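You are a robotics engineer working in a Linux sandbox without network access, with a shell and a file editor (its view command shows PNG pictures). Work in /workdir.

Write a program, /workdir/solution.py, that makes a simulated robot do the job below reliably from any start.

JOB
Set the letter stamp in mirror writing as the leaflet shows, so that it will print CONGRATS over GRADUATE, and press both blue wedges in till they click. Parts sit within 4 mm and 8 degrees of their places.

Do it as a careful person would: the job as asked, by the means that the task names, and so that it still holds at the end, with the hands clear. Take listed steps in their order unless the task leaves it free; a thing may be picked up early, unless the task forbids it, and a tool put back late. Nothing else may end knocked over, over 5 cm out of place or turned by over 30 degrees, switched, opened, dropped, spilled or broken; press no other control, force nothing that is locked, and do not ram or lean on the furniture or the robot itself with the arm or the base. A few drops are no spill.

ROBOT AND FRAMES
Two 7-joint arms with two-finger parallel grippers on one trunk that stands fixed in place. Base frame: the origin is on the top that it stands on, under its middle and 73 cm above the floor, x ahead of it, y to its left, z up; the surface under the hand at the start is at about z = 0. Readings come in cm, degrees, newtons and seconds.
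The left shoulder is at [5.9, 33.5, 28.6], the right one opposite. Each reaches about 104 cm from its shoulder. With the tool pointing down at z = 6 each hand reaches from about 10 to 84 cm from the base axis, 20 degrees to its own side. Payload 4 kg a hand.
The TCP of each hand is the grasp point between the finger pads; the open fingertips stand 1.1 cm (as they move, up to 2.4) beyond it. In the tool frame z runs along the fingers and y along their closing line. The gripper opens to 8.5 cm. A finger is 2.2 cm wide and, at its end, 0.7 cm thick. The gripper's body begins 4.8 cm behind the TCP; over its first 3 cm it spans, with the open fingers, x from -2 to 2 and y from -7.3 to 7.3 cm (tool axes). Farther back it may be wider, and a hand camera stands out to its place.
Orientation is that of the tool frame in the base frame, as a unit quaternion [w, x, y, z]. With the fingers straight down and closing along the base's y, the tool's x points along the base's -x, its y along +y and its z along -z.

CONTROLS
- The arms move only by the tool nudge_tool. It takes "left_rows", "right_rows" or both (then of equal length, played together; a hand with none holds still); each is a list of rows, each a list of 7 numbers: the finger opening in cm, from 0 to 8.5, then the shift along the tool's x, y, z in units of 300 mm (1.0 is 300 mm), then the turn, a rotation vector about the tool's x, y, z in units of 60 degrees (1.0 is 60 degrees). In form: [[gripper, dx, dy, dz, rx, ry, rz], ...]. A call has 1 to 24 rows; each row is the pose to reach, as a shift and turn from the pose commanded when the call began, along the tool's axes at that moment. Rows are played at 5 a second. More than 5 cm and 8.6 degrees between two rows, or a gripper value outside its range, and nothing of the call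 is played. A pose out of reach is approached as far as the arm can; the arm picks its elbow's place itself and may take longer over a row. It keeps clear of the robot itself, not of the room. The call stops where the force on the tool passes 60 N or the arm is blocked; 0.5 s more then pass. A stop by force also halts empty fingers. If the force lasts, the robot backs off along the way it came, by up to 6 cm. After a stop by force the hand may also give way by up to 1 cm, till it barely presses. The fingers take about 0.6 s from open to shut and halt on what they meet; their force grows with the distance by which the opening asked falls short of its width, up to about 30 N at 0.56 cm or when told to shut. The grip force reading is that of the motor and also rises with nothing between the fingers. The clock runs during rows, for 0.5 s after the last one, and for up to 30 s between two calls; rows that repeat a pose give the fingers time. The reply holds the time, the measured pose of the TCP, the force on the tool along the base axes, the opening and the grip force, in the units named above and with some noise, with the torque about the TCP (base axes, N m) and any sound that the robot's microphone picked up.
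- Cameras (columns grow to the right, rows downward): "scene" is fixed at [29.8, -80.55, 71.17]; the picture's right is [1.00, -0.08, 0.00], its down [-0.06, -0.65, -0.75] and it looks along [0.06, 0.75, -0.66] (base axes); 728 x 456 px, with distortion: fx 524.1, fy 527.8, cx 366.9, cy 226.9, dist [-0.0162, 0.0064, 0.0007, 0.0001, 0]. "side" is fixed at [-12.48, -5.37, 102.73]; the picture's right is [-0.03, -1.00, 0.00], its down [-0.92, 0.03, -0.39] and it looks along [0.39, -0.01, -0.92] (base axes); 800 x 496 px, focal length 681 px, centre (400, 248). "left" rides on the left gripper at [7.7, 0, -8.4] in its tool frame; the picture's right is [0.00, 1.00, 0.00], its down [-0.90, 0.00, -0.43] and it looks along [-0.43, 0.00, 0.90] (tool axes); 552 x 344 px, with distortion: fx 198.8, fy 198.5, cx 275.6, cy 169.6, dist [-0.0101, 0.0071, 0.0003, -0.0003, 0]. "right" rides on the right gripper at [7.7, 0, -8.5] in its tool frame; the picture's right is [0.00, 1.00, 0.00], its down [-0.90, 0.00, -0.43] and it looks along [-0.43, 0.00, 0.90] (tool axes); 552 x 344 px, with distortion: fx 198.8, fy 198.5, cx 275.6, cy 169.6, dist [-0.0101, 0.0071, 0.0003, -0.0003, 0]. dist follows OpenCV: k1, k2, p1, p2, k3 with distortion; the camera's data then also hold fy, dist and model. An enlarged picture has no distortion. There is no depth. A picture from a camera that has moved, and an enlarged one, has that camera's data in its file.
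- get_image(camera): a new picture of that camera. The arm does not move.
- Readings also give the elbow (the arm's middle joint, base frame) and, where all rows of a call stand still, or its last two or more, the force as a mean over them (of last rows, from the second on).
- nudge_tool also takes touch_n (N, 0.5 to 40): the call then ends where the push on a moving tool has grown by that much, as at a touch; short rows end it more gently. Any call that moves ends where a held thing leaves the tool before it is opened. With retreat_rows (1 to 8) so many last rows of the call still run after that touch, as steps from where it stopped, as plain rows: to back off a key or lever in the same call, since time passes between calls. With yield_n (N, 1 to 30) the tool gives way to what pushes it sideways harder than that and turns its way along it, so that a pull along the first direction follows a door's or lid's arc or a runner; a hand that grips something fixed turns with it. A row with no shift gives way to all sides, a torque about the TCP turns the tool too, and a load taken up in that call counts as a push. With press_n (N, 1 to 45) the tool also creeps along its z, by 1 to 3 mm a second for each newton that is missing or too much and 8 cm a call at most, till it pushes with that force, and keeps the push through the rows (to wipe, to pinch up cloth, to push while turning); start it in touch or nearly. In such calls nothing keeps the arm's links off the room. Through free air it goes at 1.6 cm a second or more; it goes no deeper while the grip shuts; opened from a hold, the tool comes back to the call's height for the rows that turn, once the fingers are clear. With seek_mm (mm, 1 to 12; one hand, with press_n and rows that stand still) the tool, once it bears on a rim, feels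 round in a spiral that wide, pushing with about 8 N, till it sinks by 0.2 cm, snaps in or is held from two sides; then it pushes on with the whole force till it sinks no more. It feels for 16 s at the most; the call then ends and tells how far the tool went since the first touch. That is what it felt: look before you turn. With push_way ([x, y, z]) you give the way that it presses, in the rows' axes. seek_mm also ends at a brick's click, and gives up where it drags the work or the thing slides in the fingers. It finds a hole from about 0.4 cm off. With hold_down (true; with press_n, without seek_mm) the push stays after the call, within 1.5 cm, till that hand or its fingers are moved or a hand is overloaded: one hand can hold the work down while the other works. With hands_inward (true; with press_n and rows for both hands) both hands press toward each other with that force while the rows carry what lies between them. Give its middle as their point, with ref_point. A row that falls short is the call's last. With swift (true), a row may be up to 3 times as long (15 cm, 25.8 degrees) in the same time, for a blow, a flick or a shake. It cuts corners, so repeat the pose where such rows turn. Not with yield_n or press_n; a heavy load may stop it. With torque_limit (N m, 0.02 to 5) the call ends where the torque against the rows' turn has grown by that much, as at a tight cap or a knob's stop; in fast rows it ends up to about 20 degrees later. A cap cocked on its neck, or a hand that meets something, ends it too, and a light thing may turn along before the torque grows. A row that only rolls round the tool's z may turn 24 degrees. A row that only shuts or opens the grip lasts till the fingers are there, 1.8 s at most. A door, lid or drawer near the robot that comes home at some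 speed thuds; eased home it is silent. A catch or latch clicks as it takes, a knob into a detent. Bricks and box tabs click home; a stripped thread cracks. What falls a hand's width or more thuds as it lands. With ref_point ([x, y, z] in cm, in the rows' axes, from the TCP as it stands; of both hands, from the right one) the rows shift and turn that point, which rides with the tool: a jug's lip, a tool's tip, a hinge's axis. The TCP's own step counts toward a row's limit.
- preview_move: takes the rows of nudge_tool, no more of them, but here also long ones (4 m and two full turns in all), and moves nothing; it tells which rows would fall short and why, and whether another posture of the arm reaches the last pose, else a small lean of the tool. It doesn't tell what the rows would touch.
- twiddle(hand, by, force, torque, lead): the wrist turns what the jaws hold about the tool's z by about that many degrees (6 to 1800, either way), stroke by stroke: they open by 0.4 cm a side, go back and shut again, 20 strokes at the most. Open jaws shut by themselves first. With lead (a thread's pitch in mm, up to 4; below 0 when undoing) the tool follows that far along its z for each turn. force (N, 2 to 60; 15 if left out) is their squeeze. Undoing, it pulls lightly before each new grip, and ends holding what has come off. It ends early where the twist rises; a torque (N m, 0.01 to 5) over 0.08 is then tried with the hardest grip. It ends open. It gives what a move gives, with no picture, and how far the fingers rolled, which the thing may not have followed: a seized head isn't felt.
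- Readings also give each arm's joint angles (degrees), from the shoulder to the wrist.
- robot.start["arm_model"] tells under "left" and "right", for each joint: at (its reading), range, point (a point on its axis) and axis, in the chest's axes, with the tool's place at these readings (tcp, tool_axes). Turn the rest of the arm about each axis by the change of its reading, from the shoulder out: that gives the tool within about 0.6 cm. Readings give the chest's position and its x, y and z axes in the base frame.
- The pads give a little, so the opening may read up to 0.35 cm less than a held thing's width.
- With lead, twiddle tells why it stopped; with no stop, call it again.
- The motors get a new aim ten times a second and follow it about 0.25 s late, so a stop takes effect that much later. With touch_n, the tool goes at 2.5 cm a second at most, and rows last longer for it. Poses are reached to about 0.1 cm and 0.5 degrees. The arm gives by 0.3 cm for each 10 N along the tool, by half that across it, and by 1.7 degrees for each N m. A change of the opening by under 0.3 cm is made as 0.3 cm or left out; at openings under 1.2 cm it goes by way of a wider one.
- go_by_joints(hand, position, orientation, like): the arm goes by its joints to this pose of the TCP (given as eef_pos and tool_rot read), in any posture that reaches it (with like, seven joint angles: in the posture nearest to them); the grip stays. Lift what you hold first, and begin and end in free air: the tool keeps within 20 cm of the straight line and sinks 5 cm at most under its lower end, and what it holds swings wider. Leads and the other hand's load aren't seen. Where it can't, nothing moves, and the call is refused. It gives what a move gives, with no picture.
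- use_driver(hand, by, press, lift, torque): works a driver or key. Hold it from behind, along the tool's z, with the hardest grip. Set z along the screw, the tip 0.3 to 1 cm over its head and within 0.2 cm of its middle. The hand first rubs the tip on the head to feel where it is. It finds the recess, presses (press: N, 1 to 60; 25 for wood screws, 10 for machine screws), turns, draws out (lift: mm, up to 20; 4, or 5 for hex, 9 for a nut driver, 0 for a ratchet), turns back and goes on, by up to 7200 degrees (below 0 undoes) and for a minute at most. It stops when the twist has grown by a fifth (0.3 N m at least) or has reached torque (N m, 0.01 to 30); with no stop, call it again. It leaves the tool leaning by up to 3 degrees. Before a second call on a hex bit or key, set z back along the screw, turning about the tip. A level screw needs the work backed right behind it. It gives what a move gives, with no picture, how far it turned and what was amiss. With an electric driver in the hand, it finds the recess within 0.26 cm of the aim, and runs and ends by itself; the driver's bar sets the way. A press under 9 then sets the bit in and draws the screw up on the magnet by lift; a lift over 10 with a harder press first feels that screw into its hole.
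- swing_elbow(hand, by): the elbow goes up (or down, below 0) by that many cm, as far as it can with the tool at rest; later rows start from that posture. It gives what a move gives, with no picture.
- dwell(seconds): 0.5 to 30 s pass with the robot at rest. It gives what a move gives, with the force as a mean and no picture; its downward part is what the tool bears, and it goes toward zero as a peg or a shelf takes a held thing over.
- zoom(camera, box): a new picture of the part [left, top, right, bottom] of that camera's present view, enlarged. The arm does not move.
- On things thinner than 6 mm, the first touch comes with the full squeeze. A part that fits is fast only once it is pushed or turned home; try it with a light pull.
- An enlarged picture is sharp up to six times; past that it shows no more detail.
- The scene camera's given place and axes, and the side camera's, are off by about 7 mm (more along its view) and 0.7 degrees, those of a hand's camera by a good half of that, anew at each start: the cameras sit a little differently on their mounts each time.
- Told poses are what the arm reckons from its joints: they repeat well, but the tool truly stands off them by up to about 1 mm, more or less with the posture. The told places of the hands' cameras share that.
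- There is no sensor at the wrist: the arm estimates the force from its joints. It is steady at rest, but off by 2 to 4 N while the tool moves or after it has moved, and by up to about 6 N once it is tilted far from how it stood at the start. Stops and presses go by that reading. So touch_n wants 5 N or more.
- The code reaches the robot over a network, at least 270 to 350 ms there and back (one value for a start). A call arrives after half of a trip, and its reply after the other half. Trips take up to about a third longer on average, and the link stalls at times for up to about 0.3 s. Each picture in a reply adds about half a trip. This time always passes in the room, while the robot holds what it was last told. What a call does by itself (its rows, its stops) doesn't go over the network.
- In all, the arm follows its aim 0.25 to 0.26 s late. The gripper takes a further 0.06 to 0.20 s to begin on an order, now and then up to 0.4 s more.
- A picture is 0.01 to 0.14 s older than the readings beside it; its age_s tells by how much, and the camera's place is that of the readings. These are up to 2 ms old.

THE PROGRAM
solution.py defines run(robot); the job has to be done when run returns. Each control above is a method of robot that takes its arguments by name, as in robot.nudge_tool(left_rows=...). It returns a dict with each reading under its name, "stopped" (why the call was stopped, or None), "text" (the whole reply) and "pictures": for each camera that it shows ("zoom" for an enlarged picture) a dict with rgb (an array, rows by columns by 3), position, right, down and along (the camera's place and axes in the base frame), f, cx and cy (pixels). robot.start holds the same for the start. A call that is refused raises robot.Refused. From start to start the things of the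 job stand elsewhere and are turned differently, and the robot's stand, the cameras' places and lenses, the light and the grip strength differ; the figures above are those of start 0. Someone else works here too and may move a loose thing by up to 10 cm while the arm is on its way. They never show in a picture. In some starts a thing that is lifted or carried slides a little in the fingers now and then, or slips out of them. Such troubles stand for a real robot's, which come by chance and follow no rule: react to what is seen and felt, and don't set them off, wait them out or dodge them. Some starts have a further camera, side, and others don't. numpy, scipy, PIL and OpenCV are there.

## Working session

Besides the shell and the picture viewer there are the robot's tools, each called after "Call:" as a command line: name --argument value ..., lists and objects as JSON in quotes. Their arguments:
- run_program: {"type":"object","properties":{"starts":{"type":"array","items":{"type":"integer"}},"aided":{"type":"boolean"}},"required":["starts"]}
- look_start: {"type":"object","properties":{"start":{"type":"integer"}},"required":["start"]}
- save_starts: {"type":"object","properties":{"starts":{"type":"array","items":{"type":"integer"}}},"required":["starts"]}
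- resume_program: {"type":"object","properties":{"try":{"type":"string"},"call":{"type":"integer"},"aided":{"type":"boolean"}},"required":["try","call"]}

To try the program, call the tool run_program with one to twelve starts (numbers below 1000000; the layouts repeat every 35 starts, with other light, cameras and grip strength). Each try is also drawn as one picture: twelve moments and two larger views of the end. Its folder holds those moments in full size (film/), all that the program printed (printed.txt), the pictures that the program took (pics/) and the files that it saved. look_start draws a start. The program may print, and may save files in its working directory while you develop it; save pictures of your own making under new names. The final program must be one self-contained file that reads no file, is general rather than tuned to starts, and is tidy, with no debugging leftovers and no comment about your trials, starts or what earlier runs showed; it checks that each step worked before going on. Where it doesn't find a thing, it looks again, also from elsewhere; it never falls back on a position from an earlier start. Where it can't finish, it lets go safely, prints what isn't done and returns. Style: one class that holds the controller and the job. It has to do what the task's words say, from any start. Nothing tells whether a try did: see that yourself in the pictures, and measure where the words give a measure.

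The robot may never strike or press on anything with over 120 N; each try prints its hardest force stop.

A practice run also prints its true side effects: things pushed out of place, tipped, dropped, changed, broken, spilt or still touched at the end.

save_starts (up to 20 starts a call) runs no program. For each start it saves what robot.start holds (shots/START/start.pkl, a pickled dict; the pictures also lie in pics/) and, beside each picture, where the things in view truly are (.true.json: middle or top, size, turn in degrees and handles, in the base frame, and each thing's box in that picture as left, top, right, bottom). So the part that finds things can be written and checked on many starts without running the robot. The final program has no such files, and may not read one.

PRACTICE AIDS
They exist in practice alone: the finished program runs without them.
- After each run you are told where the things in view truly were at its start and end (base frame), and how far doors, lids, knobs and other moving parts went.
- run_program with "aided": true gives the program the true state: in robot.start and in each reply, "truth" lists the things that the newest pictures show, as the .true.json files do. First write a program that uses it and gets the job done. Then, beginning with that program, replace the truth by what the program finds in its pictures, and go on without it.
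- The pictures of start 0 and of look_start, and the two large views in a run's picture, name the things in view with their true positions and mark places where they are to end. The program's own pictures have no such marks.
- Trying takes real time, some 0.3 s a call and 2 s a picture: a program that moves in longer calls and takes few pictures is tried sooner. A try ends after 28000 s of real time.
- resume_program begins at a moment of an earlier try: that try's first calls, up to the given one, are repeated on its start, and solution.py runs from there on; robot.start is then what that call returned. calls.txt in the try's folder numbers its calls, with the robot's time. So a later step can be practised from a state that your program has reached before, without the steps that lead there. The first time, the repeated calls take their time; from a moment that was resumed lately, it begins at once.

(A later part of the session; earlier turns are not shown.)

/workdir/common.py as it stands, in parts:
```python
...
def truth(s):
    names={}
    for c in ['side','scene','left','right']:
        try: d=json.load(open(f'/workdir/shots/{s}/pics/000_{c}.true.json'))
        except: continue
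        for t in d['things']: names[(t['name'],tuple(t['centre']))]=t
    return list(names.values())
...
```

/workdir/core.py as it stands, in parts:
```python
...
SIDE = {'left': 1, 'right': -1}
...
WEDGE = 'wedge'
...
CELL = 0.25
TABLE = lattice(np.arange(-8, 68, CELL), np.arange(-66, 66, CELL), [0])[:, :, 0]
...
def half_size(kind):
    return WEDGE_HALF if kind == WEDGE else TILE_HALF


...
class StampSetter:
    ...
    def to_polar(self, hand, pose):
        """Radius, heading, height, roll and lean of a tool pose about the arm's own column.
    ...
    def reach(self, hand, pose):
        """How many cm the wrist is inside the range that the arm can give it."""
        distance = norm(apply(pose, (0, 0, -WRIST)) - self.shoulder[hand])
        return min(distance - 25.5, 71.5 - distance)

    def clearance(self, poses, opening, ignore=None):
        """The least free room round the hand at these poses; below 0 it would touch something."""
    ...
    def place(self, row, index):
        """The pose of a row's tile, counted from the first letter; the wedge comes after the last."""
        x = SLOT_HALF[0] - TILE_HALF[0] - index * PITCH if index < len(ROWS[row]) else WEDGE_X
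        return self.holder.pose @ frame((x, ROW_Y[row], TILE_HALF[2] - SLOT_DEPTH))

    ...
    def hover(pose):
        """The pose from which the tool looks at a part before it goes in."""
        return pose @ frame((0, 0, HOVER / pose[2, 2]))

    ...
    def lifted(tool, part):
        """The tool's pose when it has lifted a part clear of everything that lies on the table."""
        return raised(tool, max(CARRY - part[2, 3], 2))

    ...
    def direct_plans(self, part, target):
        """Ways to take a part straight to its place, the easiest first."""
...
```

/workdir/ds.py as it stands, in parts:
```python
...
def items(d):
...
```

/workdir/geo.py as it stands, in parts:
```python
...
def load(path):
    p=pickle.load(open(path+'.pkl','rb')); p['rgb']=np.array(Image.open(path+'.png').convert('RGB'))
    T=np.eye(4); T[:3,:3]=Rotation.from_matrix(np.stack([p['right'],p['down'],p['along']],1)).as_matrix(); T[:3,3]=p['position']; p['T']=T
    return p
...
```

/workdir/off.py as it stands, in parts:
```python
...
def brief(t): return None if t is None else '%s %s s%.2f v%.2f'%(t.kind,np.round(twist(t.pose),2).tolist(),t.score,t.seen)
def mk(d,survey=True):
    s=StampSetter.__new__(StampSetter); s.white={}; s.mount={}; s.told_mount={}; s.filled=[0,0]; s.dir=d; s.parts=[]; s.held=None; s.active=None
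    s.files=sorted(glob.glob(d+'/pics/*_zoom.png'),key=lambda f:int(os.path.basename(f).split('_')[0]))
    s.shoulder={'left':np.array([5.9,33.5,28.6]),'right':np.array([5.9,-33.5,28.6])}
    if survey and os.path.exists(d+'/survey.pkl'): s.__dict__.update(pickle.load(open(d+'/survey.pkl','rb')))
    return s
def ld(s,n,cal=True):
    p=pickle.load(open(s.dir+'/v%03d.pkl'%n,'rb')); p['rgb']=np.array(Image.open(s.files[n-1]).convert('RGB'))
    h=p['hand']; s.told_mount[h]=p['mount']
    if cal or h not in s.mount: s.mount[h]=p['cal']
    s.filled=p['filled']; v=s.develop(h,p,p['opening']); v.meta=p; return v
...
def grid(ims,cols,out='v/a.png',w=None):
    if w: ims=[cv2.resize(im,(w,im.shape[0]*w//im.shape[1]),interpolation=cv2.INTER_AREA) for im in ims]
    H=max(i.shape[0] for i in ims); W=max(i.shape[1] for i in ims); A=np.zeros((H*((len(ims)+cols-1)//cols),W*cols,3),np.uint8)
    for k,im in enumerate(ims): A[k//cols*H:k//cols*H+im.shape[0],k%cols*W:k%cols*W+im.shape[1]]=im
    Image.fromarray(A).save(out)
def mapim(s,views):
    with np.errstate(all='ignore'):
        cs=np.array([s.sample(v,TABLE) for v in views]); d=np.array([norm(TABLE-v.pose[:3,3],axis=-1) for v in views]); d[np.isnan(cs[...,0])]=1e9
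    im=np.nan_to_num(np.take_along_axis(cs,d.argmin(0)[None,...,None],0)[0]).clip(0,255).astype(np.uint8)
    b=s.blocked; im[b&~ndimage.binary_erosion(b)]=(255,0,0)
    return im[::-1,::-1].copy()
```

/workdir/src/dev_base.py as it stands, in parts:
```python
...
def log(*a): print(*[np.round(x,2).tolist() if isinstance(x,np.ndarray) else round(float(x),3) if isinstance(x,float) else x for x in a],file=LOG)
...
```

```bash
cd /workdir && cat src/e_job.py src/dev_base.py src/dev_run.py build.sh sub.py tr.py
```

```text
    # ------------------------------------------------------------------ planning

    def place(self, row, index):
        """The pose of a row's tile, counted from the first letter; the wedge comes after the last."""
        x = SLOT_HALF[0] - TILE_HALF[0] - index * PITCH if index < len(ROWS[row]) else WEDGE_X
        return self.holder.pose @ frame((x, ROW_Y[row], TILE_HALF[2] - SLOT_DEPTH))

    @staticmethod
    def grip(kind, yaw, lean, shift, height):
        """The tool's pose in a part's frame, with the pads' lowest corner so high above the part's foot."""
        tip = (shift, 0, height - TILE_HALF[2] + 1.1 * abs(np.sin(np.radians(lean))))
        return frame(turn=(0, 0, yaw)) @ upright(tip, 0) @ frame(turn=(0, lean, 0)) @ frame((0, 0, -TIP))

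    @staticmethod
    def hover(pose):
        """The pose from which the tool looks at a part before it goes in."""
        return pose @ frame((0, 0, HOVER / pose[2, 2]))

    @staticmethod
    def lifted(tool, part):
        """The tool's pose when it has lifted a part clear of everything that lies on the table."""
        return raised(tool, max(CARRY - part[2, 3], 2))

    def effort(self, hand, poses, opening, ignore):
        """How awkward a set of tool poses is; infinite if they can't be had."""
        reach = min(self.reach(hand, pose) for pose in poses)
        roll = abs(self.to_polar(hand, poses[0])[3] - 180)
        if reach < 0 or roll > 172:
            return np.inf
        room = self.clearance(poses, opening, ignore)
        if room < 0.02:
            return np.inf
        return 3 * max(0.4 - room, 0) + 0.1 * max(4 - reach, 0) + 0.03 * max(roll - 140, 0) + roll / 1000

    def pick_effort(self, hand, part, pose, opening):
        hover = self.hover(pose)
        return (self.effort(hand, [*self.line(hover, pose, 1.0)[::-1], hover, self.lifted(pose, part.pose)], opening, part)
                + 0.3 * (hand != self.active) + sum(norm(twist(inv(failed) @ pose) / (1, 1, 1, 8, 8, 8)) < 1
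                                                    for failed in self.failed))

    def direct_plans(self, part, target):
        """Ways to take a part straight to its place, the easiest first."""
        plans = []
        turns = (0, 180) if part.kind in SYMMETRIC else (0,)
        for hand, yaw, lean in itertools.product(SIDE, (0, 180), (0, 12, -12, 24, -24)):
            shift = half_size(part.kind)[0] - 1.2 - abs(lean) / 100
            grip = self.grip(part.kind, yaw, lean, -shift if yaw else shift, GRIP_HEIGHT - abs(lean) / 200)
            setting = self.effort(hand, [target @ grip, self.hover(target @ grip)], 3.0, self.holder)
            for turn, spare in itertools.product(turns, SPARE) if setting < np.inf else ():
                pose = part.pose @ frame(turn=(0, 0, turn))
                opening = 2 * TILE_HALF[1] + spare
                cost = (setting + self.pick_effort(hand, part, pose @ grip, opening) + abs(lean) / 24
                        + SPARE[0] - spare + 5 * max(SURE - part.score, 0))
                plans.append(SimpleNamespace(cost=cost, hand=hand, part=part, pose=pose, grip=grip, opening=opening,
                                             width=2 * TILE_HALF[1], goal=target))
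        return sorted((plan for plan in plans if plan.cost < np.inf), key=lambda plan: plan.cost)

    def relay_plans(self, part, target):
        """Ways to put a part down where it can be taken to its place from, the easiest first."""
        plans = []
        leans = (0, 15, -15, 30, -30, 45, -45, 55, -55)
        for hand, yaw, lean, shift, spare in itertools.product(SIDE, range(0, 360, 90), leans, (0, 0.5, -0.5), SPARE):
            width = 2 * half_size(part.kind)[0 if yaw % 180 else 1]
            grip = self.grip(part.kind, yaw, lean, shift - lean / 90, 0.65 - abs(lean) / 250)
            cost = (self.pick_effort(hand, part, part.pose @ grip, width + spare)
                    + abs(lean) / 40 + abs(shift) + SPARE[0] - spare)
            plans.append(SimpleNamespace(cost=cost, hand=hand, part=part, pose=part.pose, grip=grip,
                                         opening=width + spare, width=width))
        for plan in sorted((plan for plan in plans if plan.cost < np.inf), key=lambda plan: plan.cost)[:30]:
            plan.goal = self.free_spot(plan, target)
            if plan.goal is not None:
                yield plan

    def free_spot(self, plan, target):
        """A pose on the open table for the part of a plan, from which it can go straight to the target."""
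        spots = lattice(np.arange(22, 40, 3), np.arange(-27, 28, 3), [1.1]).reshape(-1, 3)
        beyond = np.maximum(abs(apply(inv(self.holder.pose), spots)[:, :2]) - HOLDER_HALF[:2], 0)
        free = np.min([norm(beyond, axis=1) + 1] + [norm(spots - part.pose[:3, 3], axis=1) for part in self.parts], 0)
        order = np.argsort(norm(spots - (31, plan.pose[1, 3] / 2, 0), axis=1) / 10 - np.minimum(free, 7))
        parts = self.parts
        self.parts = [part for part in parts if part is not plan.part]
        try:
            for spot in spots[order[:8]]:
                options = []
                for yaw in range(0, 360, 45):
                    part = SimpleNamespace(kind=plan.part.kind, pose=frame(spot, (0, 0, yaw)), score=SURE)
                    cost = self.pick_effort(plan.hand, part, part.pose @ plan.grip, plan.opening)
                    onward = self.direct_plans(part, target) if cost < np.inf else []
                    if onward:
                        options.append((cost + onward[0].cost, part.pose))
                if options:
                    return min(options, key=lambda option: option[0])[1]
            return None
        finally:
            self.parts = parts

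    def feasible(self, plan):
        """Whether there is a free path for a plan that the robot says it can follow."""
        hand, start, end = plan.hand, plan.pose @ plan.grip, plan.goal @ plan.grip
        self.use(hand)
        self.opening[hand] = plan.opening
        there = self.route(hand, self.hover(start))
        onward = self.route(hand, self.lifted(end, plan.goal), self.lifted(start, plan.pose))
        return there is not None and onward is not None and self.in_reach(hand, there, [start], onward, [end])

    def choose(self, kind, target):
        """The next thing to carry so that a part of this kind gets to the target."""
        wanted = [part for part in self.parts if part.kind == kind]
        require(wanted, f'{name(kind)} was not found')
        direct = sorted((plan for part in wanted for plan in self.direct_plans(part, target)), key=lambda plan: plan.cost)
        near = [other for part in wanted for other in self.parts if 0 < norm(other.pose[:3, 3] - part.pose[:3, 3]) < 5]
        relays = (itertools.islice(self.relay_plans(part, target), 10) for part in wanted + near)
        for plan in itertools.chain(direct[:8], itertools.chain.from_iterable(relays)):
            if self.feasible(plan):
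                return plan
        raise Trouble(f'no way was found to grip {name(kind)}')

    # ------------------------------------------------------------------ handling parts

    def pick(self, plan):
        """Looks at the plan's part once more, grips it and lifts it."""
        hand, kind = plan.hand, plan.part.kind
        self.opening[hand] = plan.opening
        require(self.travel(hand, self.hover(plan.pose @ plan.grip)), f'the hand did not get to {name(kind)}')
        part = self.examine(hand, kind == WEDGE, plan.pose[:3, 3])
        self.forget(plan.part)
        self.note(part)
        require(part and part.kind == kind and part.score > DOUBTFUL, f'{name(kind)} is not where it was seen')
        turns = (0, 180) if kind in SYMMETRIC else (0,)
        pose = min((part.pose @ frame(turn=(0, 0, turn)) for turn in turns),
                   key=lambda pose: norm(turn_of(inv(plan.pose) @ pose)))
        change = twist(inv(plan.pose) @ pose)
        require(norm(change[:3]) < 0.8 and norm(change[3:]) < 15, f'{name(kind)} lies otherwise than was seen')
        goal = pose @ plan.grip
        require(self.move(hand, goal @ frame((0, 0, -2)), touch_n=GENTLE) and self.move(hand, goal, 0.5, touch_n=GENTLE),
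                f'the fingers met something on their way to {name(kind)}')
        grip = inv(pose) @ self.tool(hand)
        grip[:3, 3] -= plan.grip[:3, 1] * (plan.grip[:3, 1] @ grip[:3, 3])
        grip[:3, :3] = plan.grip[:3, :3]
        self.set_fingers(hand, 0.0)
        self.forget(part)
        self.held = SimpleNamespace(hand=hand, kind=kind, grip=grip, width=plan.width, origin=goal)
        require(self.holding() and self.move(hand, self.lifted(goal, pose)) and self.holding(),
                f'{name(kind)} did not stay between the fingers')

    def holding(self):
        return abs(self.state[self.held.hand + '_grip_width'] - self.held.width + 0.1) < 0.3

    def carry(self, goal):
        """Takes the held part to where it hangs over a pose."""
        held = self.held
        require(self.travel(held.hand, self.lifted(goal @ held.grip, goal)) and self.holding(),
                f'{name(held.kind)} did not get to its place')

    def let_go(self, hand, opening):
        """Opens the fingers and draws them back."""
        self.held = None
        self.set_fingers(hand, opening)
        self.move(hand, self.hover(self.aim[hand]))

    def put_down(self, tool):
        """Lowers the held part to the table, which it should meet with the tool at about this pose."""
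        held = self.held
        self.move(held.hand, raised(tool, 1.2), touch_n=GENTLE)
        self.move(held.hand, raised(tool, -0.6), 0.3, touch_n=6)
        point = (self.tool(held.hand) @ inv(held.grip))[:3, 3]
        self.let_go(held.hand, held.width + SPARE[1])
        self.note(self.examine(held.hand, held.kind == WEDGE, point))

    def check_grip(self):
        """Measures how the part sits between the fingers, in case it has slid."""
        held = self.held
        view = self.look(held.hand, (self.tool(held.hand) @ inv(held.grip))[:3, 3], 2.0)
        pose = view.tool @ inv(held.grip)
        part = self.fit(view, held.kind, pose, (0.05, 0.1, 0.02, 1, 3, 1))
        slid = max((self.fit(view, held.kind, pose @ frame((x, 0, z), (0, pitch, 0)), (0.2, 0.1, 0.2, 1, 10, 1))
                    for x in (0, 0.4, -0.4) for z in (0, -0.4) for pitch in (0, 15, -15)), key=lambda fit: fit.score)
        part = slid if slid.score > part.score + 0.08 else part
        require(part.score > DOUBTFUL, f'{name(held.kind)} does not sit well between the fingers')
        held.grip = inv(part.pose) @ view.tool

    def settle(self, hand, goal):
        """Moves to a pose and takes out the sideways error that the joints' friction leaves."""
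        bias = np.eye(4)
        for attempt in range(4):
            self.move(hand, goal @ bias)
            error = twist(inv(goal) @ self.tool(hand))
            if attempt == 3 or (abs(error[1]) < 0.07 and abs(error[0]) < 0.15):
                return bias
            bias = bias @ frame(-0.6 * error[:3])

    def insert(self, row, index):
        """Lowers the held part into its slot, slides it up to its neighbour and lets go."""
        held, hand = self.held, self.held.hand
        for offset in (0, 0, 0.08, -0.08, 0.14, -0.14):
            require(self.holding(), f'{name(held.kind)} slipped out of the fingers')
            self.check_grip()
            require(self.track_holder(self.look(hand)), 'the holder is not where it was seen')
            target = self.place(row, index)
            require(self.effort(hand, [raised(target @ held.grip, 0.15)], 3.0, self.holder) < np.inf,
                    f'{name(held.kind)} can not be set as it is held')
            entry = target @ frame((0 if held.kind == WEDGE else -LEAD, offset, SLOT_DEPTH))
            self.move(hand, entry @ frame((0, 0, 1.2)) @ held.grip)
            bias = self.settle(hand, entry @ frame((0, 0, 0.3)) @ held.grip)
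            self.move(hand, entry @ frame((0, 0, -SLOT_DEPTH - 0.4)) @ held.grip @ bias, 0.2, touch_n=7)
            _, across, height = (inv(target) @ self.tool(hand) @ inv(held.grip))[:3, 3]
            if height < SLOT_DEPTH / 2 and self.holding():
                self.move(hand, target @ frame((0, across, height + 0.1)) @ held.grip, 0.2)
                self.let_go(hand, 3.0)
                return
            self.move(hand, self.lifted(target @ held.grip, target))
        raise Trouble(f'{name(held.kind)} does not go into its slot')

    def is_set(self, hand, kind, row, index):
        """Whether a picture shows this part down in its place."""
        target = self.place(row, index)
        part = self.fit(self.look(hand, target[:3, 3], 2.5), kind, target, (0.5, 0.2, 0.05, 3, 3, 5))
        error = abs(twist(inv(target) @ part.pose))
        if kind == WEDGE:
            return part.score > DOUBTFUL and all(error[[0, 1, 5]] < (0.5, 0.25, 5))
        return part.score > DOUBTFUL and all(error < (0.4, 0.17, 0.45, 5, 8, 4))

    def press_wedge(self, row):
        """Presses a row's wedge down with the shut fingertips, harder and harder, till it clicks."""
        wedge = self.place(row, len(ROWS[row]))
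        options = [(hand, wedge @ upright((-0.5 if yaw % 180 else -0.9, 0, WEDGE_HALF[2] + TIP + 0.4), yaw))
                   for hand in SIDE for yaw in range(0, 360, 90)]
        options = [(self.effort(hand, [pose, self.hover(pose)], 0.0, self.holder) + (hand != self.active)
                    + norm(turn_of(inv(self.aim[hand]) @ pose)) / 180, hand, pose) for hand, pose in options]
        for cost, hand, pose in sorted(options, key=lambda option: option[0]):
            self.opening[hand] = 0.0
            if not self.clicked and cost < np.inf and self.travel(hand, self.hover(pose)):
                self.set_fingers(hand, 0.0)
                self.move(hand, pose, touch_n=GENTLE)
                for force in (12, 20, 28, 36, 44):
                    if not self.clicked:
                        self.play(hand, [self.aim[hand]] * 6, press_n=force)
                self.move(hand, raised(self.aim[hand], 2.5), 0.25)
                self.aim[hand] = self.tool(hand)
                self.move(hand, self.hover(pose))
        require(self.clicked, f'the wedge beside {ROWS[row]} did not click')
        self.locked[row] = True

    # ------------------------------------------------------------------ the job

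    def recover(self):
        """Puts back what the hand holds, and takes stock of the table."""
        hand, held = self.active, self.held
        if held and self.holding() and self.travel(hand, self.lifted(held.origin, held.origin @ inv(held.grip))):
            self.put_down(held.origin)
        else:
            self.let_go(hand, max(self.opening[hand], 3.3))
        self.take_stock(self.aim[hand][:3, 3])

    def fill(self, row, kind):
        """Gets one part into the next free place of a row."""
        index = self.filled[row]
        self.failed = []
        for _ in range(ATTEMPTS):
            try:
                target = self.place(row, index)
                plan = self.choose(kind, target)
                self.failed.append(plan.pose @ plan.grip)
                self.pick(plan)
                self.carry(plan.goal)
                if plan.goal is not target:
                    self.put_down(plan.goal @ self.held.grip)
                    continue
                self.clicked = False
                self.insert(row, index)
                require(self.is_set(plan.hand, kind, row, index), f'{name(kind)} is not down in its place')
                self.filled[row] += 1
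                return
            except Trouble as trouble:
                self.report(trouble)
                self.recover()
        raise Trouble(f'{name(kind)} could not be set')

    def report(self, trouble):
        print(f'Trying again: {trouble}.')

    def run(self):
        try:
            self.survey()
            for row, word in enumerate(ROWS):
                for kind in (*word, WEDGE):
                    self.fill(row, kind)
                self.press_wedge(row)
            self.use(None)
            print('Done.')
        except Trouble as trouble:
            print(f'Stopped: {trouble}.')


import pickle, time
from PIL import Image
LOG=open('log.txt','w',buffering=1)
def log(*a): print(*[np.round(x,2).tolist() if isinstance(x,np.ndarray) else round(float(x),3) if isinstance(x,float) else x for x in a],file=LOG)
def brief(t): return None if t is None else '%s %s s%.2f v%.2f'%(t.kind,np.round(twist(t.pose),2).tolist(),t.score,t.seen)
class Quit(Exception): pass
class Dev(StampSetter):
    n=0
    def develop(self,hand,p,opening):
        self.n+=1
        pickle.dump(dict({k:v for k,v in p.items() if k!='rgb'},hand=hand,opening=opening,mount=self.told_mount[hand],cal=self.mount[hand],filled=list(self.filled),holder=self.holder and self.holder.pose),open('v%03d.pkl'%self.n,'wb'))
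        log('view',self.n,hand,'f',p['f'])
        return super().develop(hand,p,opening)
    def play(self,hand,poses,**kw):
        ok=super().play(hand,poses,**kw); s=self.state
        log('play',hand,len(poses),ok,'t',s['clock'],'at',np.array(s[hand+'_eef_pos']),'err',twist(inv(poses[-1])@self.tool(hand)),'F',s[hand+'_wrist_force'],'w',s[hand+'_grip_width'],s['stopped'],kw or '',*[l for l in s['text'].split('\n') if not l.startswith(('left','right','chest','clock','head'))],*((np.round(s[hand+'_joint angles']),) if len(poses)>4 else ()))
        return ok
    def identify(self,*a):
        t=super().identify(*a); log('identify',brief(t)); return t
    def match_holder(self,v):
        t=super().match_holder(v); log('match',brief(t),self.triangles(v,t.pose)); return t
    def calibrate(self,hand):
        super().calibrate(hand); log('cal',hand,twist(inv(self.told_mount[hand])@self.mount[hand]),brief(self.holder))
    def snap(self):
        k=self.robot.start.get('clock'); d={k:v for k,v in self.__dict__.items() if k not in('robot','state','room')}; d['room']=self.room.astype(np.float16)
        return d
    def survey(self):
        super().survey(); pickle.dump(self.snap(),open('survey.pkl','wb')); log('SURVEY',''.join(sorted(p.kind[0] for p in self.parts)),min(p.score for p in self.parts))
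    def fill(self,row,kind):
        log('FILL',row,kind,'t',self.state['clock']); pickle.dump(dict(self.snap(),room=None),open('fill%d%d.pkl'%(row,self.filled[row]),'wb')); t=time.time(); super().fill(row,kind); log('DONE',kind,time.time()-t)
    def choose(self,kind,target):
        t=time.time(); p=super().choose(kind,target); log('PLAN','direct' if p.goal is target else 'RELAY',p.hand,brief(p.part) if hasattr(p.part,'seen') else p.part.kind,'cost',p.cost,'grip',twist(p.grip@DOWN_),'open',p.opening,'%.1fs'%(time.time()-t)); return p
    def feasible(self,p):
        ok=super().feasible(p)
        if not ok: log('INFEASIBLE',p.hand,p.cost,twist(p.grip@DOWN_))
        return ok
    def in_reach(self,hand,*a):
        r=self.robot; outer=self
        class W:
            Refused=r.Refused
            def preview_move(s,**k):
                try: o=r.preview_move(**k)
                except r.Refused as e: log('REFUSED',str(e)[:200]); raise
                if 'fall short' in o['text']: log('PREVIEW',o['text'][:400].replace('\n',' / '))
                return o
        self.robot=W()
        try: return super().in_reach(hand,*a)
        finally: self.robot=r
    fits=[]
    def fit(self,*a,**k):
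        self.last=super().fit(*a,**k); self.fits=self.fits[-30:]+[self.last]; return self.last
    def check_grip(self):
        g=self.held.grip; self.fits=[]
        try: super().check_grip()
        finally:
            b=max(self.fits[1:],key=lambda f:f.score); P=self.tool(self.held.hand)@inv(g)
            log('grip',self.held.kind,twist(g@inv(self.held.grip)),'tight',self.fits[0].score,'loose',b.score,twist(inv(P)@b.pose))
    def track_holder(self,v):
        H=self.holder.pose; ok=super().track_holder(v); log('holder',ok,twist(inv(H)@self.last.pose),self.last.score,self.last.seen); return ok
    def is_set(self,hand,kind,row,index):
        ok=super().is_set(hand,kind,row,index); log('is_set',ok,kind,twist(inv(self.place(row,index))@self.last.pose),self.last.score); return ok
    def take_stock(self,p):
        log('STOCK',dict(self.missing())); super().take_stock(p); log('STOCKED',dict(self.missing()),''.join(sorted(p.kind[0] for p in self.parts)))
    def press_wedge(self,row):
        super().press_wedge(row); h=self.active; self.opening[h]=WIDE
        self.travel(h,raised(self.aim[h],8)); self.look(h,self.holder.pose[:3,3],9); log('PRESSED',self.n)
    troubles=0
    def report(self,t):
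        log('TROUBLE',t,'t',self.state['clock']); self.troubles+=1; print(int(self.state['clock']),t)
        self.look(self.active); log('troubleview',self.n)
        pickle.dump(self.snap(),open('trouble%d.pkl'%self.troubles,'wb'))
        if self.troubles>self.limit: raise Quit
    limit=6
DOWN_=frame(turn=(0,180,0))
def run(robot):
    try: Dev(robot).run()
    except Quit: print('quit')
#!/bin/bash
cd /workdir/src
cat a_head.py b_move.py c_see.py d_survey.py $(ls e_*.py 2>/dev/null) > ../core.py
if [ -n "$1" ]; then cat ../core.py dev_base.py "$@" > ../solution.py; else cat ../core.py z_run.py > ../solution.py; fi
python3 -m py_compile ../solution.py
def sub(f,a,b):
    f='/workdir/src/'+f; s=open(f).read(); assert s.count(a)==1,(f,a,s.count(a)); open(f,'w').write(s.replace(a,b))
def method(f,name,new):
    import re
    f='/workdir/src/'+f; s=open(f).read()
    m=re.search(r'(    @staticmethod\n)?    def %s\(.*?(?=\n    (def |@|# ---)|\Z)'%name,s,re.S); assert m,name
    open(f,'w').write(s[:m.start()]+new.strip('\n')+'\n'+s[m.end():] if new else s[:m.start()]+s[m.end()+1:])
import sys,re
def short(l):
    l=re.sub(r' err \[([^,]*), ([^,]*), ([^,]*),[^\]]*\]',r' e(\1,\2,\3)',l); l=re.sub(r' \[(-?\d+\.0, ){6}-?\d+\.0\]$','',l)
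    return l.replace('play ','').replace(' None','').replace(', ',',').replace('True ','').replace("{'touch_n': ",'{')[:190]
d=sys.argv[1]; k=int(sys.argv[2]); a=int(sys.argv[3]); b=int(sys.argv[4]) if len(sys.argv)>4 else 0
L=open('runs/'+d+'/log.txt').read().split('\n')
i=[i for i,l in enumerate(L) if l.startswith('TROUBLE')][k]
print('==',d); 
for l in L[i-a:i+b+1]: print(short(l))
```

```bash
cd /workdir && cat off.py ds.py common.py; ls runs | tail -30; ls runs/015_start1 | grep -v '^v' | head -50; python3 tr.py 015_start1 3 25 3
```

```text
import sys,pickle,time,glob,os,subprocess
from PIL import Image
subprocess.run('cd src; cat a_head.py b_move.py c_see.py d_survey.py $(ls e_*.py 2>/dev/null) > ../core.py',shell=True)
exec(compile(open('core.py').read(),'core.py','exec'))
np.set_printoptions(precision=2,suppress=True,linewidth=200)
def brief(t): return None if t is None else '%s %s s%.2f v%.2f'%(t.kind,np.round(twist(t.pose),2).tolist(),t.score,t.seen)
def mk(d,survey=True):
    s=StampSetter.__new__(StampSetter); s.white={}; s.mount={}; s.told_mount={}; s.filled=[0,0]; s.dir=d; s.parts=[]; s.held=None; s.active=None
    s.files=sorted(glob.glob(d+'/pics/*_zoom.png'),key=lambda f:int(os.path.basename(f).split('_')[0]))
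    s.shoulder={'left':np.array([5.9,33.5,28.6]),'right':np.array([5.9,-33.5,28.6])}
    if survey and os.path.exists(d+'/survey.pkl'): s.__dict__.update(pickle.load(open(d+'/survey.pkl','rb')))
    return s
def ld(s,n,cal=True):
    p=pickle.load(open(s.dir+'/v%03d.pkl'%n,'rb')); p['rgb']=np.array(Image.open(s.files[n-1]).convert('RGB'))
    h=p['hand']; s.told_mount[h]=p['mount']
    if cal or h not in s.mount: s.mount[h]=p['cal']
    s.filled=p['filled']; v=s.develop(h,p,p['opening']); v.meta=p; return v
def draw(s,v,*ts,k=1):
    im=cv2.resize(v.meta['rgb'],None,fx=k,fy=k,interpolation=cv2.INTER_CUBIC)
    for t in ts:
        f=s.find_edges(v,t.kind,t.pose,.12)
        for u,w in zip((s.project(v,apply(t.pose,f.points))+.5)*k,f.weight): cv2.circle(im,(int(u[0]),int(u[1])),k//2,(0,255,0) if w>.5 else (255,0,0),-1)
    return im
def grid(ims,cols,out='v/a.png',w=None):
    if w: ims=[cv2.resize(im,(w,im.shape[0]*w//im.shape[1]),interpolation=cv2.INTER_AREA) for im in ims]
    H=max(i.shape[0] for i in ims); W=max(i.shape[1] for i in ims); A=np.zeros((H*((len(ims)+cols-1)//cols),W*cols,3),np.uint8)
    for k,im in enumerate(ims): A[k//cols*H:k//cols*H+im.shape[0],k%cols*W:k%cols*W+im.shape[1]]=im
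    Image.fromarray(A).save(out)
def mapim(s,views):
    with np.errstate(all='ignore'):
        cs=np.array([s.sample(v,TABLE) for v in views]); d=np.array([norm(TABLE-v.pose[:3,3],axis=-1) for v in views]); d[np.isnan(cs[...,0])]=1e9
    im=np.nan_to_num(np.take_along_axis(cs,d.argmin(0)[None,...,None],0)[0]).clip(0,255).astype(np.uint8)
    b=s.blocked; im[b&~ndimage.binary_erosion(b)]=(255,0,0)
    return im[::-1,::-1].copy()
from off import *
import re
DOWN=frame(turn=(0,180,0))
def arr(l,k=0): return np.array(eval(re.findall(r'\[[^\]]*\]',l)[k]))
def P(t): return frame(t[:3],t[3:])
def items(d):
    out=[]; n=0; survey=True; plan=None; prev=''
    for l in open(d+'/log.txt'):
        w=l.split()
        if w[0]=='view': n=int(w[1])
        if w[0]=='FILL': row=int(w[1]); survey=False
        if w[0]=='PLAN': plan=dict(kind=w[3],pose=P(arr(l)),grip=P(arr(l[l.index('grip'):]))@DOWN); fresh=True; ng=0
        if w[0]=='STOCK': fresh=False
        if w[0]=='identify':
            if plan and fresh: out.append(dict(d=d,n=n,t='hover',kind=plan['kind'],pose=plan['pose'],found=P(arr(l)),said=w[1],grip=plan['grip'])); fresh=False
            else: out.append(dict(d=d,n=n,t='far',kind=w[1],pose=P(arr(l))))
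        if w[0]=='grip' and not ng: out.append(dict(d=d,n=n,t='grip',kind=w[1],grip=plan['grip'])); ng=1
        if w[0]=='is_set': out.append(dict(d=d,n=n,t='set',kind=w[2],row=row))
    return out
def views(t,runs,step=1):
    for d in runs:
        s=mk(d); s.holder=SimpleNamespace(pose=None)
        for it in [i for i in items(d) if i['t']==t][::step]:
            v=ld(s,it['n']); s.holder.pose=v.meta['holder']
            if t=='grip': it['pose']=v.tool@inv(it['grip'])
            if t=='set': it['pose']=s.place(it['row'],s.filled[it['row']])
            yield s,v,it
RUNS=sorted(glob.glob('runs/01[45]_*'))
import json, pickle, numpy as np
def truth(s):
    names={}
    for c in ['side','scene','left','right']:
        try: d=json.load(open(f'/workdir/shots/{s}/pics/000_{c}.true.json'))
        except: continue
        for t in d['things']: names[(t['name'],tuple(t['centre']))]=t
    return list(names.values())
def start(s):
    return pickle.load(open(f'/workdir/shots/{s}/start.pkl','rb'))
import cv2
def proj(p,P):
    d=np.asarray(P,float)-p['position']; z=d@p['along']; x=d@p['right']/z; y=d@p['down']/z
    if 'dist' in p:
        k1,k2,p1,p2,k3=p['dist']; r2=x*x+y*y; k=1+k1*r2+k2*r2*r2+k3*r2**3
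        x,y=x*k+2*p1*x*y+p2*(r2+2*x*x), y*k+p1*(r2+2*y*y)+2*p2*x*y
    u=p['f']*x+p['cx']; v=p.get('fy',p['f'])*y+p['cy']
    return np.stack([np.where(z>0,u,-1e4),np.where(z>0,v,-1e4)],-1)
def ortho(p,z=0,x0=75,x1=-10,y0=70,y1=-70,res=0.25):
    X,Y=np.meshgrid(np.arange(x0,x1,-res),np.arange(y0,y1,-res),indexing='ij')
    uv=proj(p,np.stack([X,Y,X*0+z],-1)).astype(np.float32)
    return cv2.remap(p['rgb'],uv[...,0]-.5,uv[...,1]-.5,cv2.INTER_LINEAR)
002_start0
004_start3
005_start0
006_start0
007_start0
008_start1
008_start11
008_start20
008_start24
008_start26
008_start5
009_start0
010_start0
011_start0
012_start0
013_start0
014_start2
014_start4
014_start6
014_start7
015_start1
015_start10
015_start12
015_start13
015_start20
015_start5
015_start8
015_start9
calls.txt
fill00.pkl
fill01.pkl
fill02.pkl
fill03.pkl
fill04.pkl
fill05.pkl
fill06.pkl
fill07.pkl
fill08.pkl
fill10.pkl
fill11.pkl
fill12.pkl
fill13.pkl
fill14.pkl
fill15.pkl
fill16.pkl
fill17.pkl
fill18.pkl
film
film.png
log.txt
pics
printed.txt
solution.py
survey.pkl
trouble1.pkl
trouble2.pkl
trouble3.pkl
trouble4.pkl
trouble5.pkl
trouble6.pkl
trouble7.pkl
== 015_start1
DONE T 49.187
FILL 1 E t 746.3
PLAN direct left E [37.59,17.7,0.96,-0.13,-0.1,2.96] s0.85 v1.00 cost 0.071 grip [-0.3,0.0,2.53,0.0,-0.0,180.0] open 3.3 0.8s
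left 12 t 750.9 at [37.32,17.74,7.92] e(0.05,-0.04,0.07) F [-0.5,-0.3,-0.2] w 3.31 
view 129 left f 1015.5
identify E [37.59,17.66,1.07,0.1,0.1,3.29] s0.95 v1.00
left 2 t 753.7 at [37.34,17.66,5.63] e(0.04,-0.02,-0.03) F [-1.1,-0.1,0.9] w 3.31 {10}
left 5 t 755.5 at [37.3,17.64,3.59] e(0.0,-0.0,0.01) F [0.6,0.3,0.4] w 3.31 {10}
left 2 t 757.2 at [37.32,17.62,3.63] e(0.02,0.02,-0.03) F [0.6,0.1,0.8] w 2.41 
left 2 t 758.5 at [37.28,17.6,7.16] e(-0.02,0.04,-0.03) F [-1.1,0.3,-0.1] w 2.41 
left 12 t 761.8 at [27.34,9.26,7.12] e(0.02,0.02,-0.0) F [1.4,0.9,-1.7] w 2.41 
view 130 left f 1183.7
grip E [-0.01,0.0,-0.02,-0.02,0.56,-0.25] tight 0.849 loose 0.89 [-0.09,0.04,-0.11,-0.07,-0.12,-0.08]
view 131 left f 199.3
holder [-0.01,0.01,-0.01,-0.06,-0.0,0.03] 0.907 0.604
left 1 t 764.6 at [27.35,9.75,6.23] e(-0.05,0.02,0.01) F [0.4,-0.5,0.8] w 2.41 
left 1 t 765.7 at [27.39,9.69,5.3] e(0.01,-0.02,0.04) F [-0.2,-0.9,1.2] w 2.41 
left 7 False t 768.0 at [27.37,9.67,4.56] e(0.04,0.0,-0.5) F [-0.2,1.8,1.5] w 2.41 stopped in row 7 (left hand): the force on the tool changed by as much as was asked; the commanded pose now
left 2 t 769.3 at [27.42,9.3,4.66] e(0.0,-0.05,-0.0) F [-1.0,-0.7,-1.3] w 2.41 
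left 2 t 770.8 at [27.42,9.31,4.65] e(-0.01,-0.05,0.01) F [0.0,-0.8,-1.7] w 3.0 
left 3 t 772.4 at [27.37,9.34,9.17] e(0.0,-0.03,-0.01) F [-1.2,0.1,-2.1] w 3.0 
view 132 left f 1185.4
is_set E [0.0,0.06,0.07,-0.39,-2.15,0.1] 0.858
DONE E 27.668
FILL 1 wedge t 772.4
TROUBLE no way was found to grip a wedge t 772.4
view 133 left f 199.3
troubleview 133
left 2 t 777.1 at [27.36,9.35,9.14] e(-0.01,-0.02,0.02) F [-1.1,0.3,-2.1] w 3.31 
```

```bash
cd /workdir && cat > t1.py <<'E'
from off import *
d='runs/015_start1'
s=mk(d); s.__dict__.update(pickle.load(open(d+'/trouble4.pkl','rb'))); s.room=s.room.astype(np.float32)
print([brief(p) for p in s.parts], brief(s.holder))
vs=[ld(s,n) for n in range(1,7)]
im=mapim(s,vs)
def px(p): return (int(im.shape[1]-1-(p[1]-TABLE[0,0,1])/CELL), int(im.shape[0]-1-(p[0]-TABLE[0,0,0])/CELL))
for p in s.parts: cv2.circle(im,px(p.pose[:3,3]),8,(0,255,0),1)
Image.fromarray(cv2.resize(im,None,fx=2,fy=2)).save('v/a.png')
s.__dict__.update({k:v for k,v in pickle.load(open(d+'/trouble4.pkl','rb')).items() if k=='filled'})
part=[p for p in s.parts if p.kind==WEDGE][0]
s.failed=[]
target=s.place(1,8)
print(len(s.direct_plans(part,target)))
res=[]
for hand, yaw, lean, shift, spare in itertools.product(SIDE, range(0, 360, 90), (0, 15, -15, 30, -30, 45, -45, 55, -55), (0,), (0.5,)):
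    width = 2 * half_size(part.kind)[0 if yaw % 180 else 1]
    grip = s.grip(part.kind, yaw, lean, shift - lean / 90, 0.65 - abs(lean) / 250)
    pose=part.pose@grip
    if hand=='left': print(hand,yaw,lean,round(s.reach(hand,pose),1),round(s.to_polar(hand,pose)[3]),round(s.clearance([pose],width+spare,part),2),round(s.clearance([s.hover(pose)],width+spare,part),2),round(s.clearance([s.lifted(pose,part.pose)],width+spare,part),2))
E
python3 t1.py
```

```text
['wedge [39.29, 30.02, 0.8, -0.39, -4.49, -19.33] s0.86 v1.00'] holder [29.6, 3.46, 1.79, 0.29, -0.19, -90.43] s1.00 v0.91
0
left 0 0 5.3 345 -1.56 -1.53 -1.53
left 0 15 13.5 346 -1.56 -1.56 -1.53
left 0 -15 -2.8 345 -0.7 0.47 -0.99
left 0 30 21.2 346 -1.6 -1.6 -1.6
left 0 -30 -9.9 345 -0.59 1.99 -0.88
left 0 45 17.8 346 -1.6 -1.6 -1.6
left 0 -45 -13.4 345 -0.59 -0.99 -0.88
left 0 55 13.6 346 -1.6 -1.6 -1.6
left 0 -55 -11.9 344 -0.9 -0.96 -0.9
left 90 0 5.3 75 -1.55 -1.54 -1.54
left 90 15 8.5 74 -1.6 -1.6 -1.56
left 90 -15 4.2 77 -0.66 0.18 -0.95
left 90 30 12.9 73 -1.6 -1.6 -1.6
left 90 -30 5.2 78 -0.49 1.64 -0.77
left 90 45 18.0 71 -1.6 -1.6 -1.6
left 90 -45 8.2 79 -0.51 3.36 -0.8
left 90 55 21.4 71 -1.6 -1.6 -1.6
left 90 -55 11.0 80 -0.49 0.97 -0.78
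left 180 0 5.3 165 -1.56 -1.53 -1.53
left 180 15 -2.8 165 -0.7 0.47 -0.99
left 180 -15 13.5 166 -1.6 -1.6 -1.6
left 180 30 -9.9 165 -0.59 1.99 -0.88
left 180 -30 21.2 166 -1.6 -1.6 -1.6
left 180 45 -13.4 165 -0.59 -0.99 -0.88
left 180 -45 17.8 166 -1.6 -1.6 -1.6
left 180 55 -11.9 164 -0.9 -0.96 -0.9
left 180 -55 13.6 166 -1.6 -1.6 -1.6
left 270 0 5.3 255 -1.55 -1.54 -1.54
left 270 15 4.2 257 -0.66 0.18 -0.95
left 270 -15 8.5 254 -1.6 -1.6 -1.56
left 270 30 5.2 258 -0.49 1.64 -0.77
left 270 -30 12.9 253 -1.6 -1.6 -1.6
left 270 45 8.2 259 -0.51 3.36 -0.8
left 270 -45 18.0 251 -1.6 -1.6 -1.6
left 270 55 11.0 260 -0.49 5.22 -0.78
left 270 -55 21.4 251 -1.6 -1.6 -1.6
```

View /workdir/v/a.png

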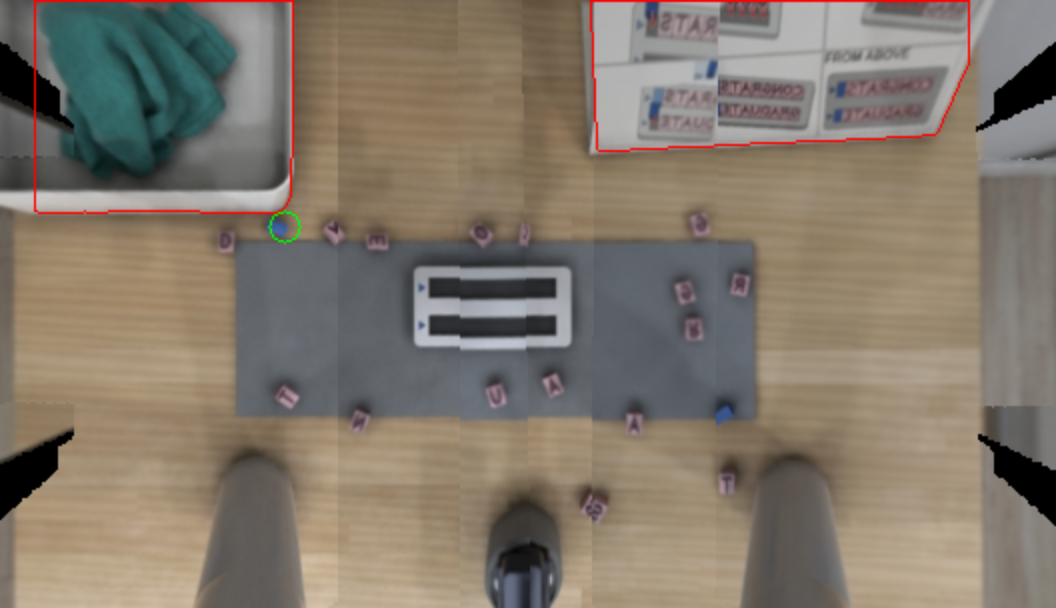

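```bash
cd /workdir && cat > t2.py <<'E'
from common import *
for st in (1,):
    for t in truth(st):
        if 'tile' not in t['name']: print(t)
E
python3 t2.py | cut -c1-400; sed -i "s/if hand=='left': print/if hand=='right' and s.reach(hand,pose)>-3: print/" t1.py; python3 t1.py | tail -n +3; grep -n "identify wedge" runs/015_start1/log.txt | head; grep -n "view" runs/015_start1/log.txt | sed -n '1,3p'
```

```text
{'name': 'stamp holder', 'centre': [29.7, 3.5, 1.2], 'size': [19.6, 9.6, 1.5], 'yaw': -90.0, 'tilt': 0, 'foot_top_z': [0.4, 1.9], 'box': [303, -7, 460, 55]}
right 0 0 0.1 82 -1.56 -1.53 -1.53
right 0 15 -1.3 82 -1.56 -1.56 -1.53
right 0 -15 0.6 82 -0.7 0.47 -0.99
right 0 -30 0.2 83 -0.59 1.99 -0.88
right 0 -45 -1.0 83 -0.59 -0.99 -0.88
right 0 -55 -2.3 83 -0.9 -0.96 -0.9
right 90 0 0.1 352 -1.55 -1.54 -1.54
right 90 -15 8.6 351 -0.66 0.18 -0.95
right 90 -30 16.5 351 -0.49 1.64 -0.77
right 90 -45 22.9 350 -0.51 3.36 -0.8
right 90 -55 20.2 349 -0.49 0.97 -0.78
right 180 0 0.1 262 -1.56 -1.53 -1.53
right 180 15 0.6 262 -0.7 0.47 -0.99
right 180 -15 -1.3 262 -1.6 -1.6 -1.6
right 180 30 0.2 263 -0.59 1.99 -0.88
right 180 45 -1.0 263 -0.59 -0.99 -0.88
right 180 55 -2.3 263 -0.9 -0.96 -0.9
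right 270 0 0.1 172 -1.55 -1.54 -1.54
right 270 15 8.6 171 -0.66 0.18 -0.95
right 270 30 16.5 171 -0.49 1.64 -0.77
right 270 45 22.9 170 -0.51 3.36 -0.8
right 270 55 20.2 169 -0.49 5.22 -0.78
66:identify wedge [17.03, -24.59, 1.08, 0.56, 0.01, 30.29] s0.80 v0.73
108:identify wedge [39.29, 30.02, 0.8, -0.39, -4.49, -19.33] s0.86 v1.00
379:identify wedge [16.82, -24.74, 0.88, 0.2, 0.71, 30.73] s0.99 v1.00
6:view 1 left f 199.3
8:view 2 left f 199.3
10:view 3 left f 199.3
```

```bash
cd /workdir && sed -n 100,108p runs/015_start1/log.txt | cut -c1-100; cat > t2.py <<'E'
from off import *
d='runs/015_start1'
s=mk(d)
L=open(d+'/log.txt').read().split('\n')
n=int(L[106].split()[1]); print(n)
a=ld(s,n); b=ld(s,2)
sc=np.array(Image.open('shots/1/pics/000_scene.png').convert('RGB'))
grid([a.meta['rgb'],b.meta['rgb'],cv2.resize(sc[60:260,350:670],(552,344),interpolation=cv2.INTER_CUBIC)],2,w=552)
E
python3 t2.py
```

```text
view 36 left f 199.3
view 37 left f 1183.7
identify E [37.59, 17.7, 0.96, -0.13, -0.1, 2.96] s0.85 v1.00
view 38 left f 1183.7
identify A [38.77, 23.18, 0.77, 12.57, 8.1, 129.66] s0.90 v1.00
view 39 left f 1186.6
identify N [15.68, 20.04, 0.78, -1.86, 0.25, 67.92] s0.92 v1.00
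view 40 left f 1183.7
identify wedge [39.29, 30.02, 0.8, -0.39, -4.49, -19.33] s0.86 v1.00
40
```

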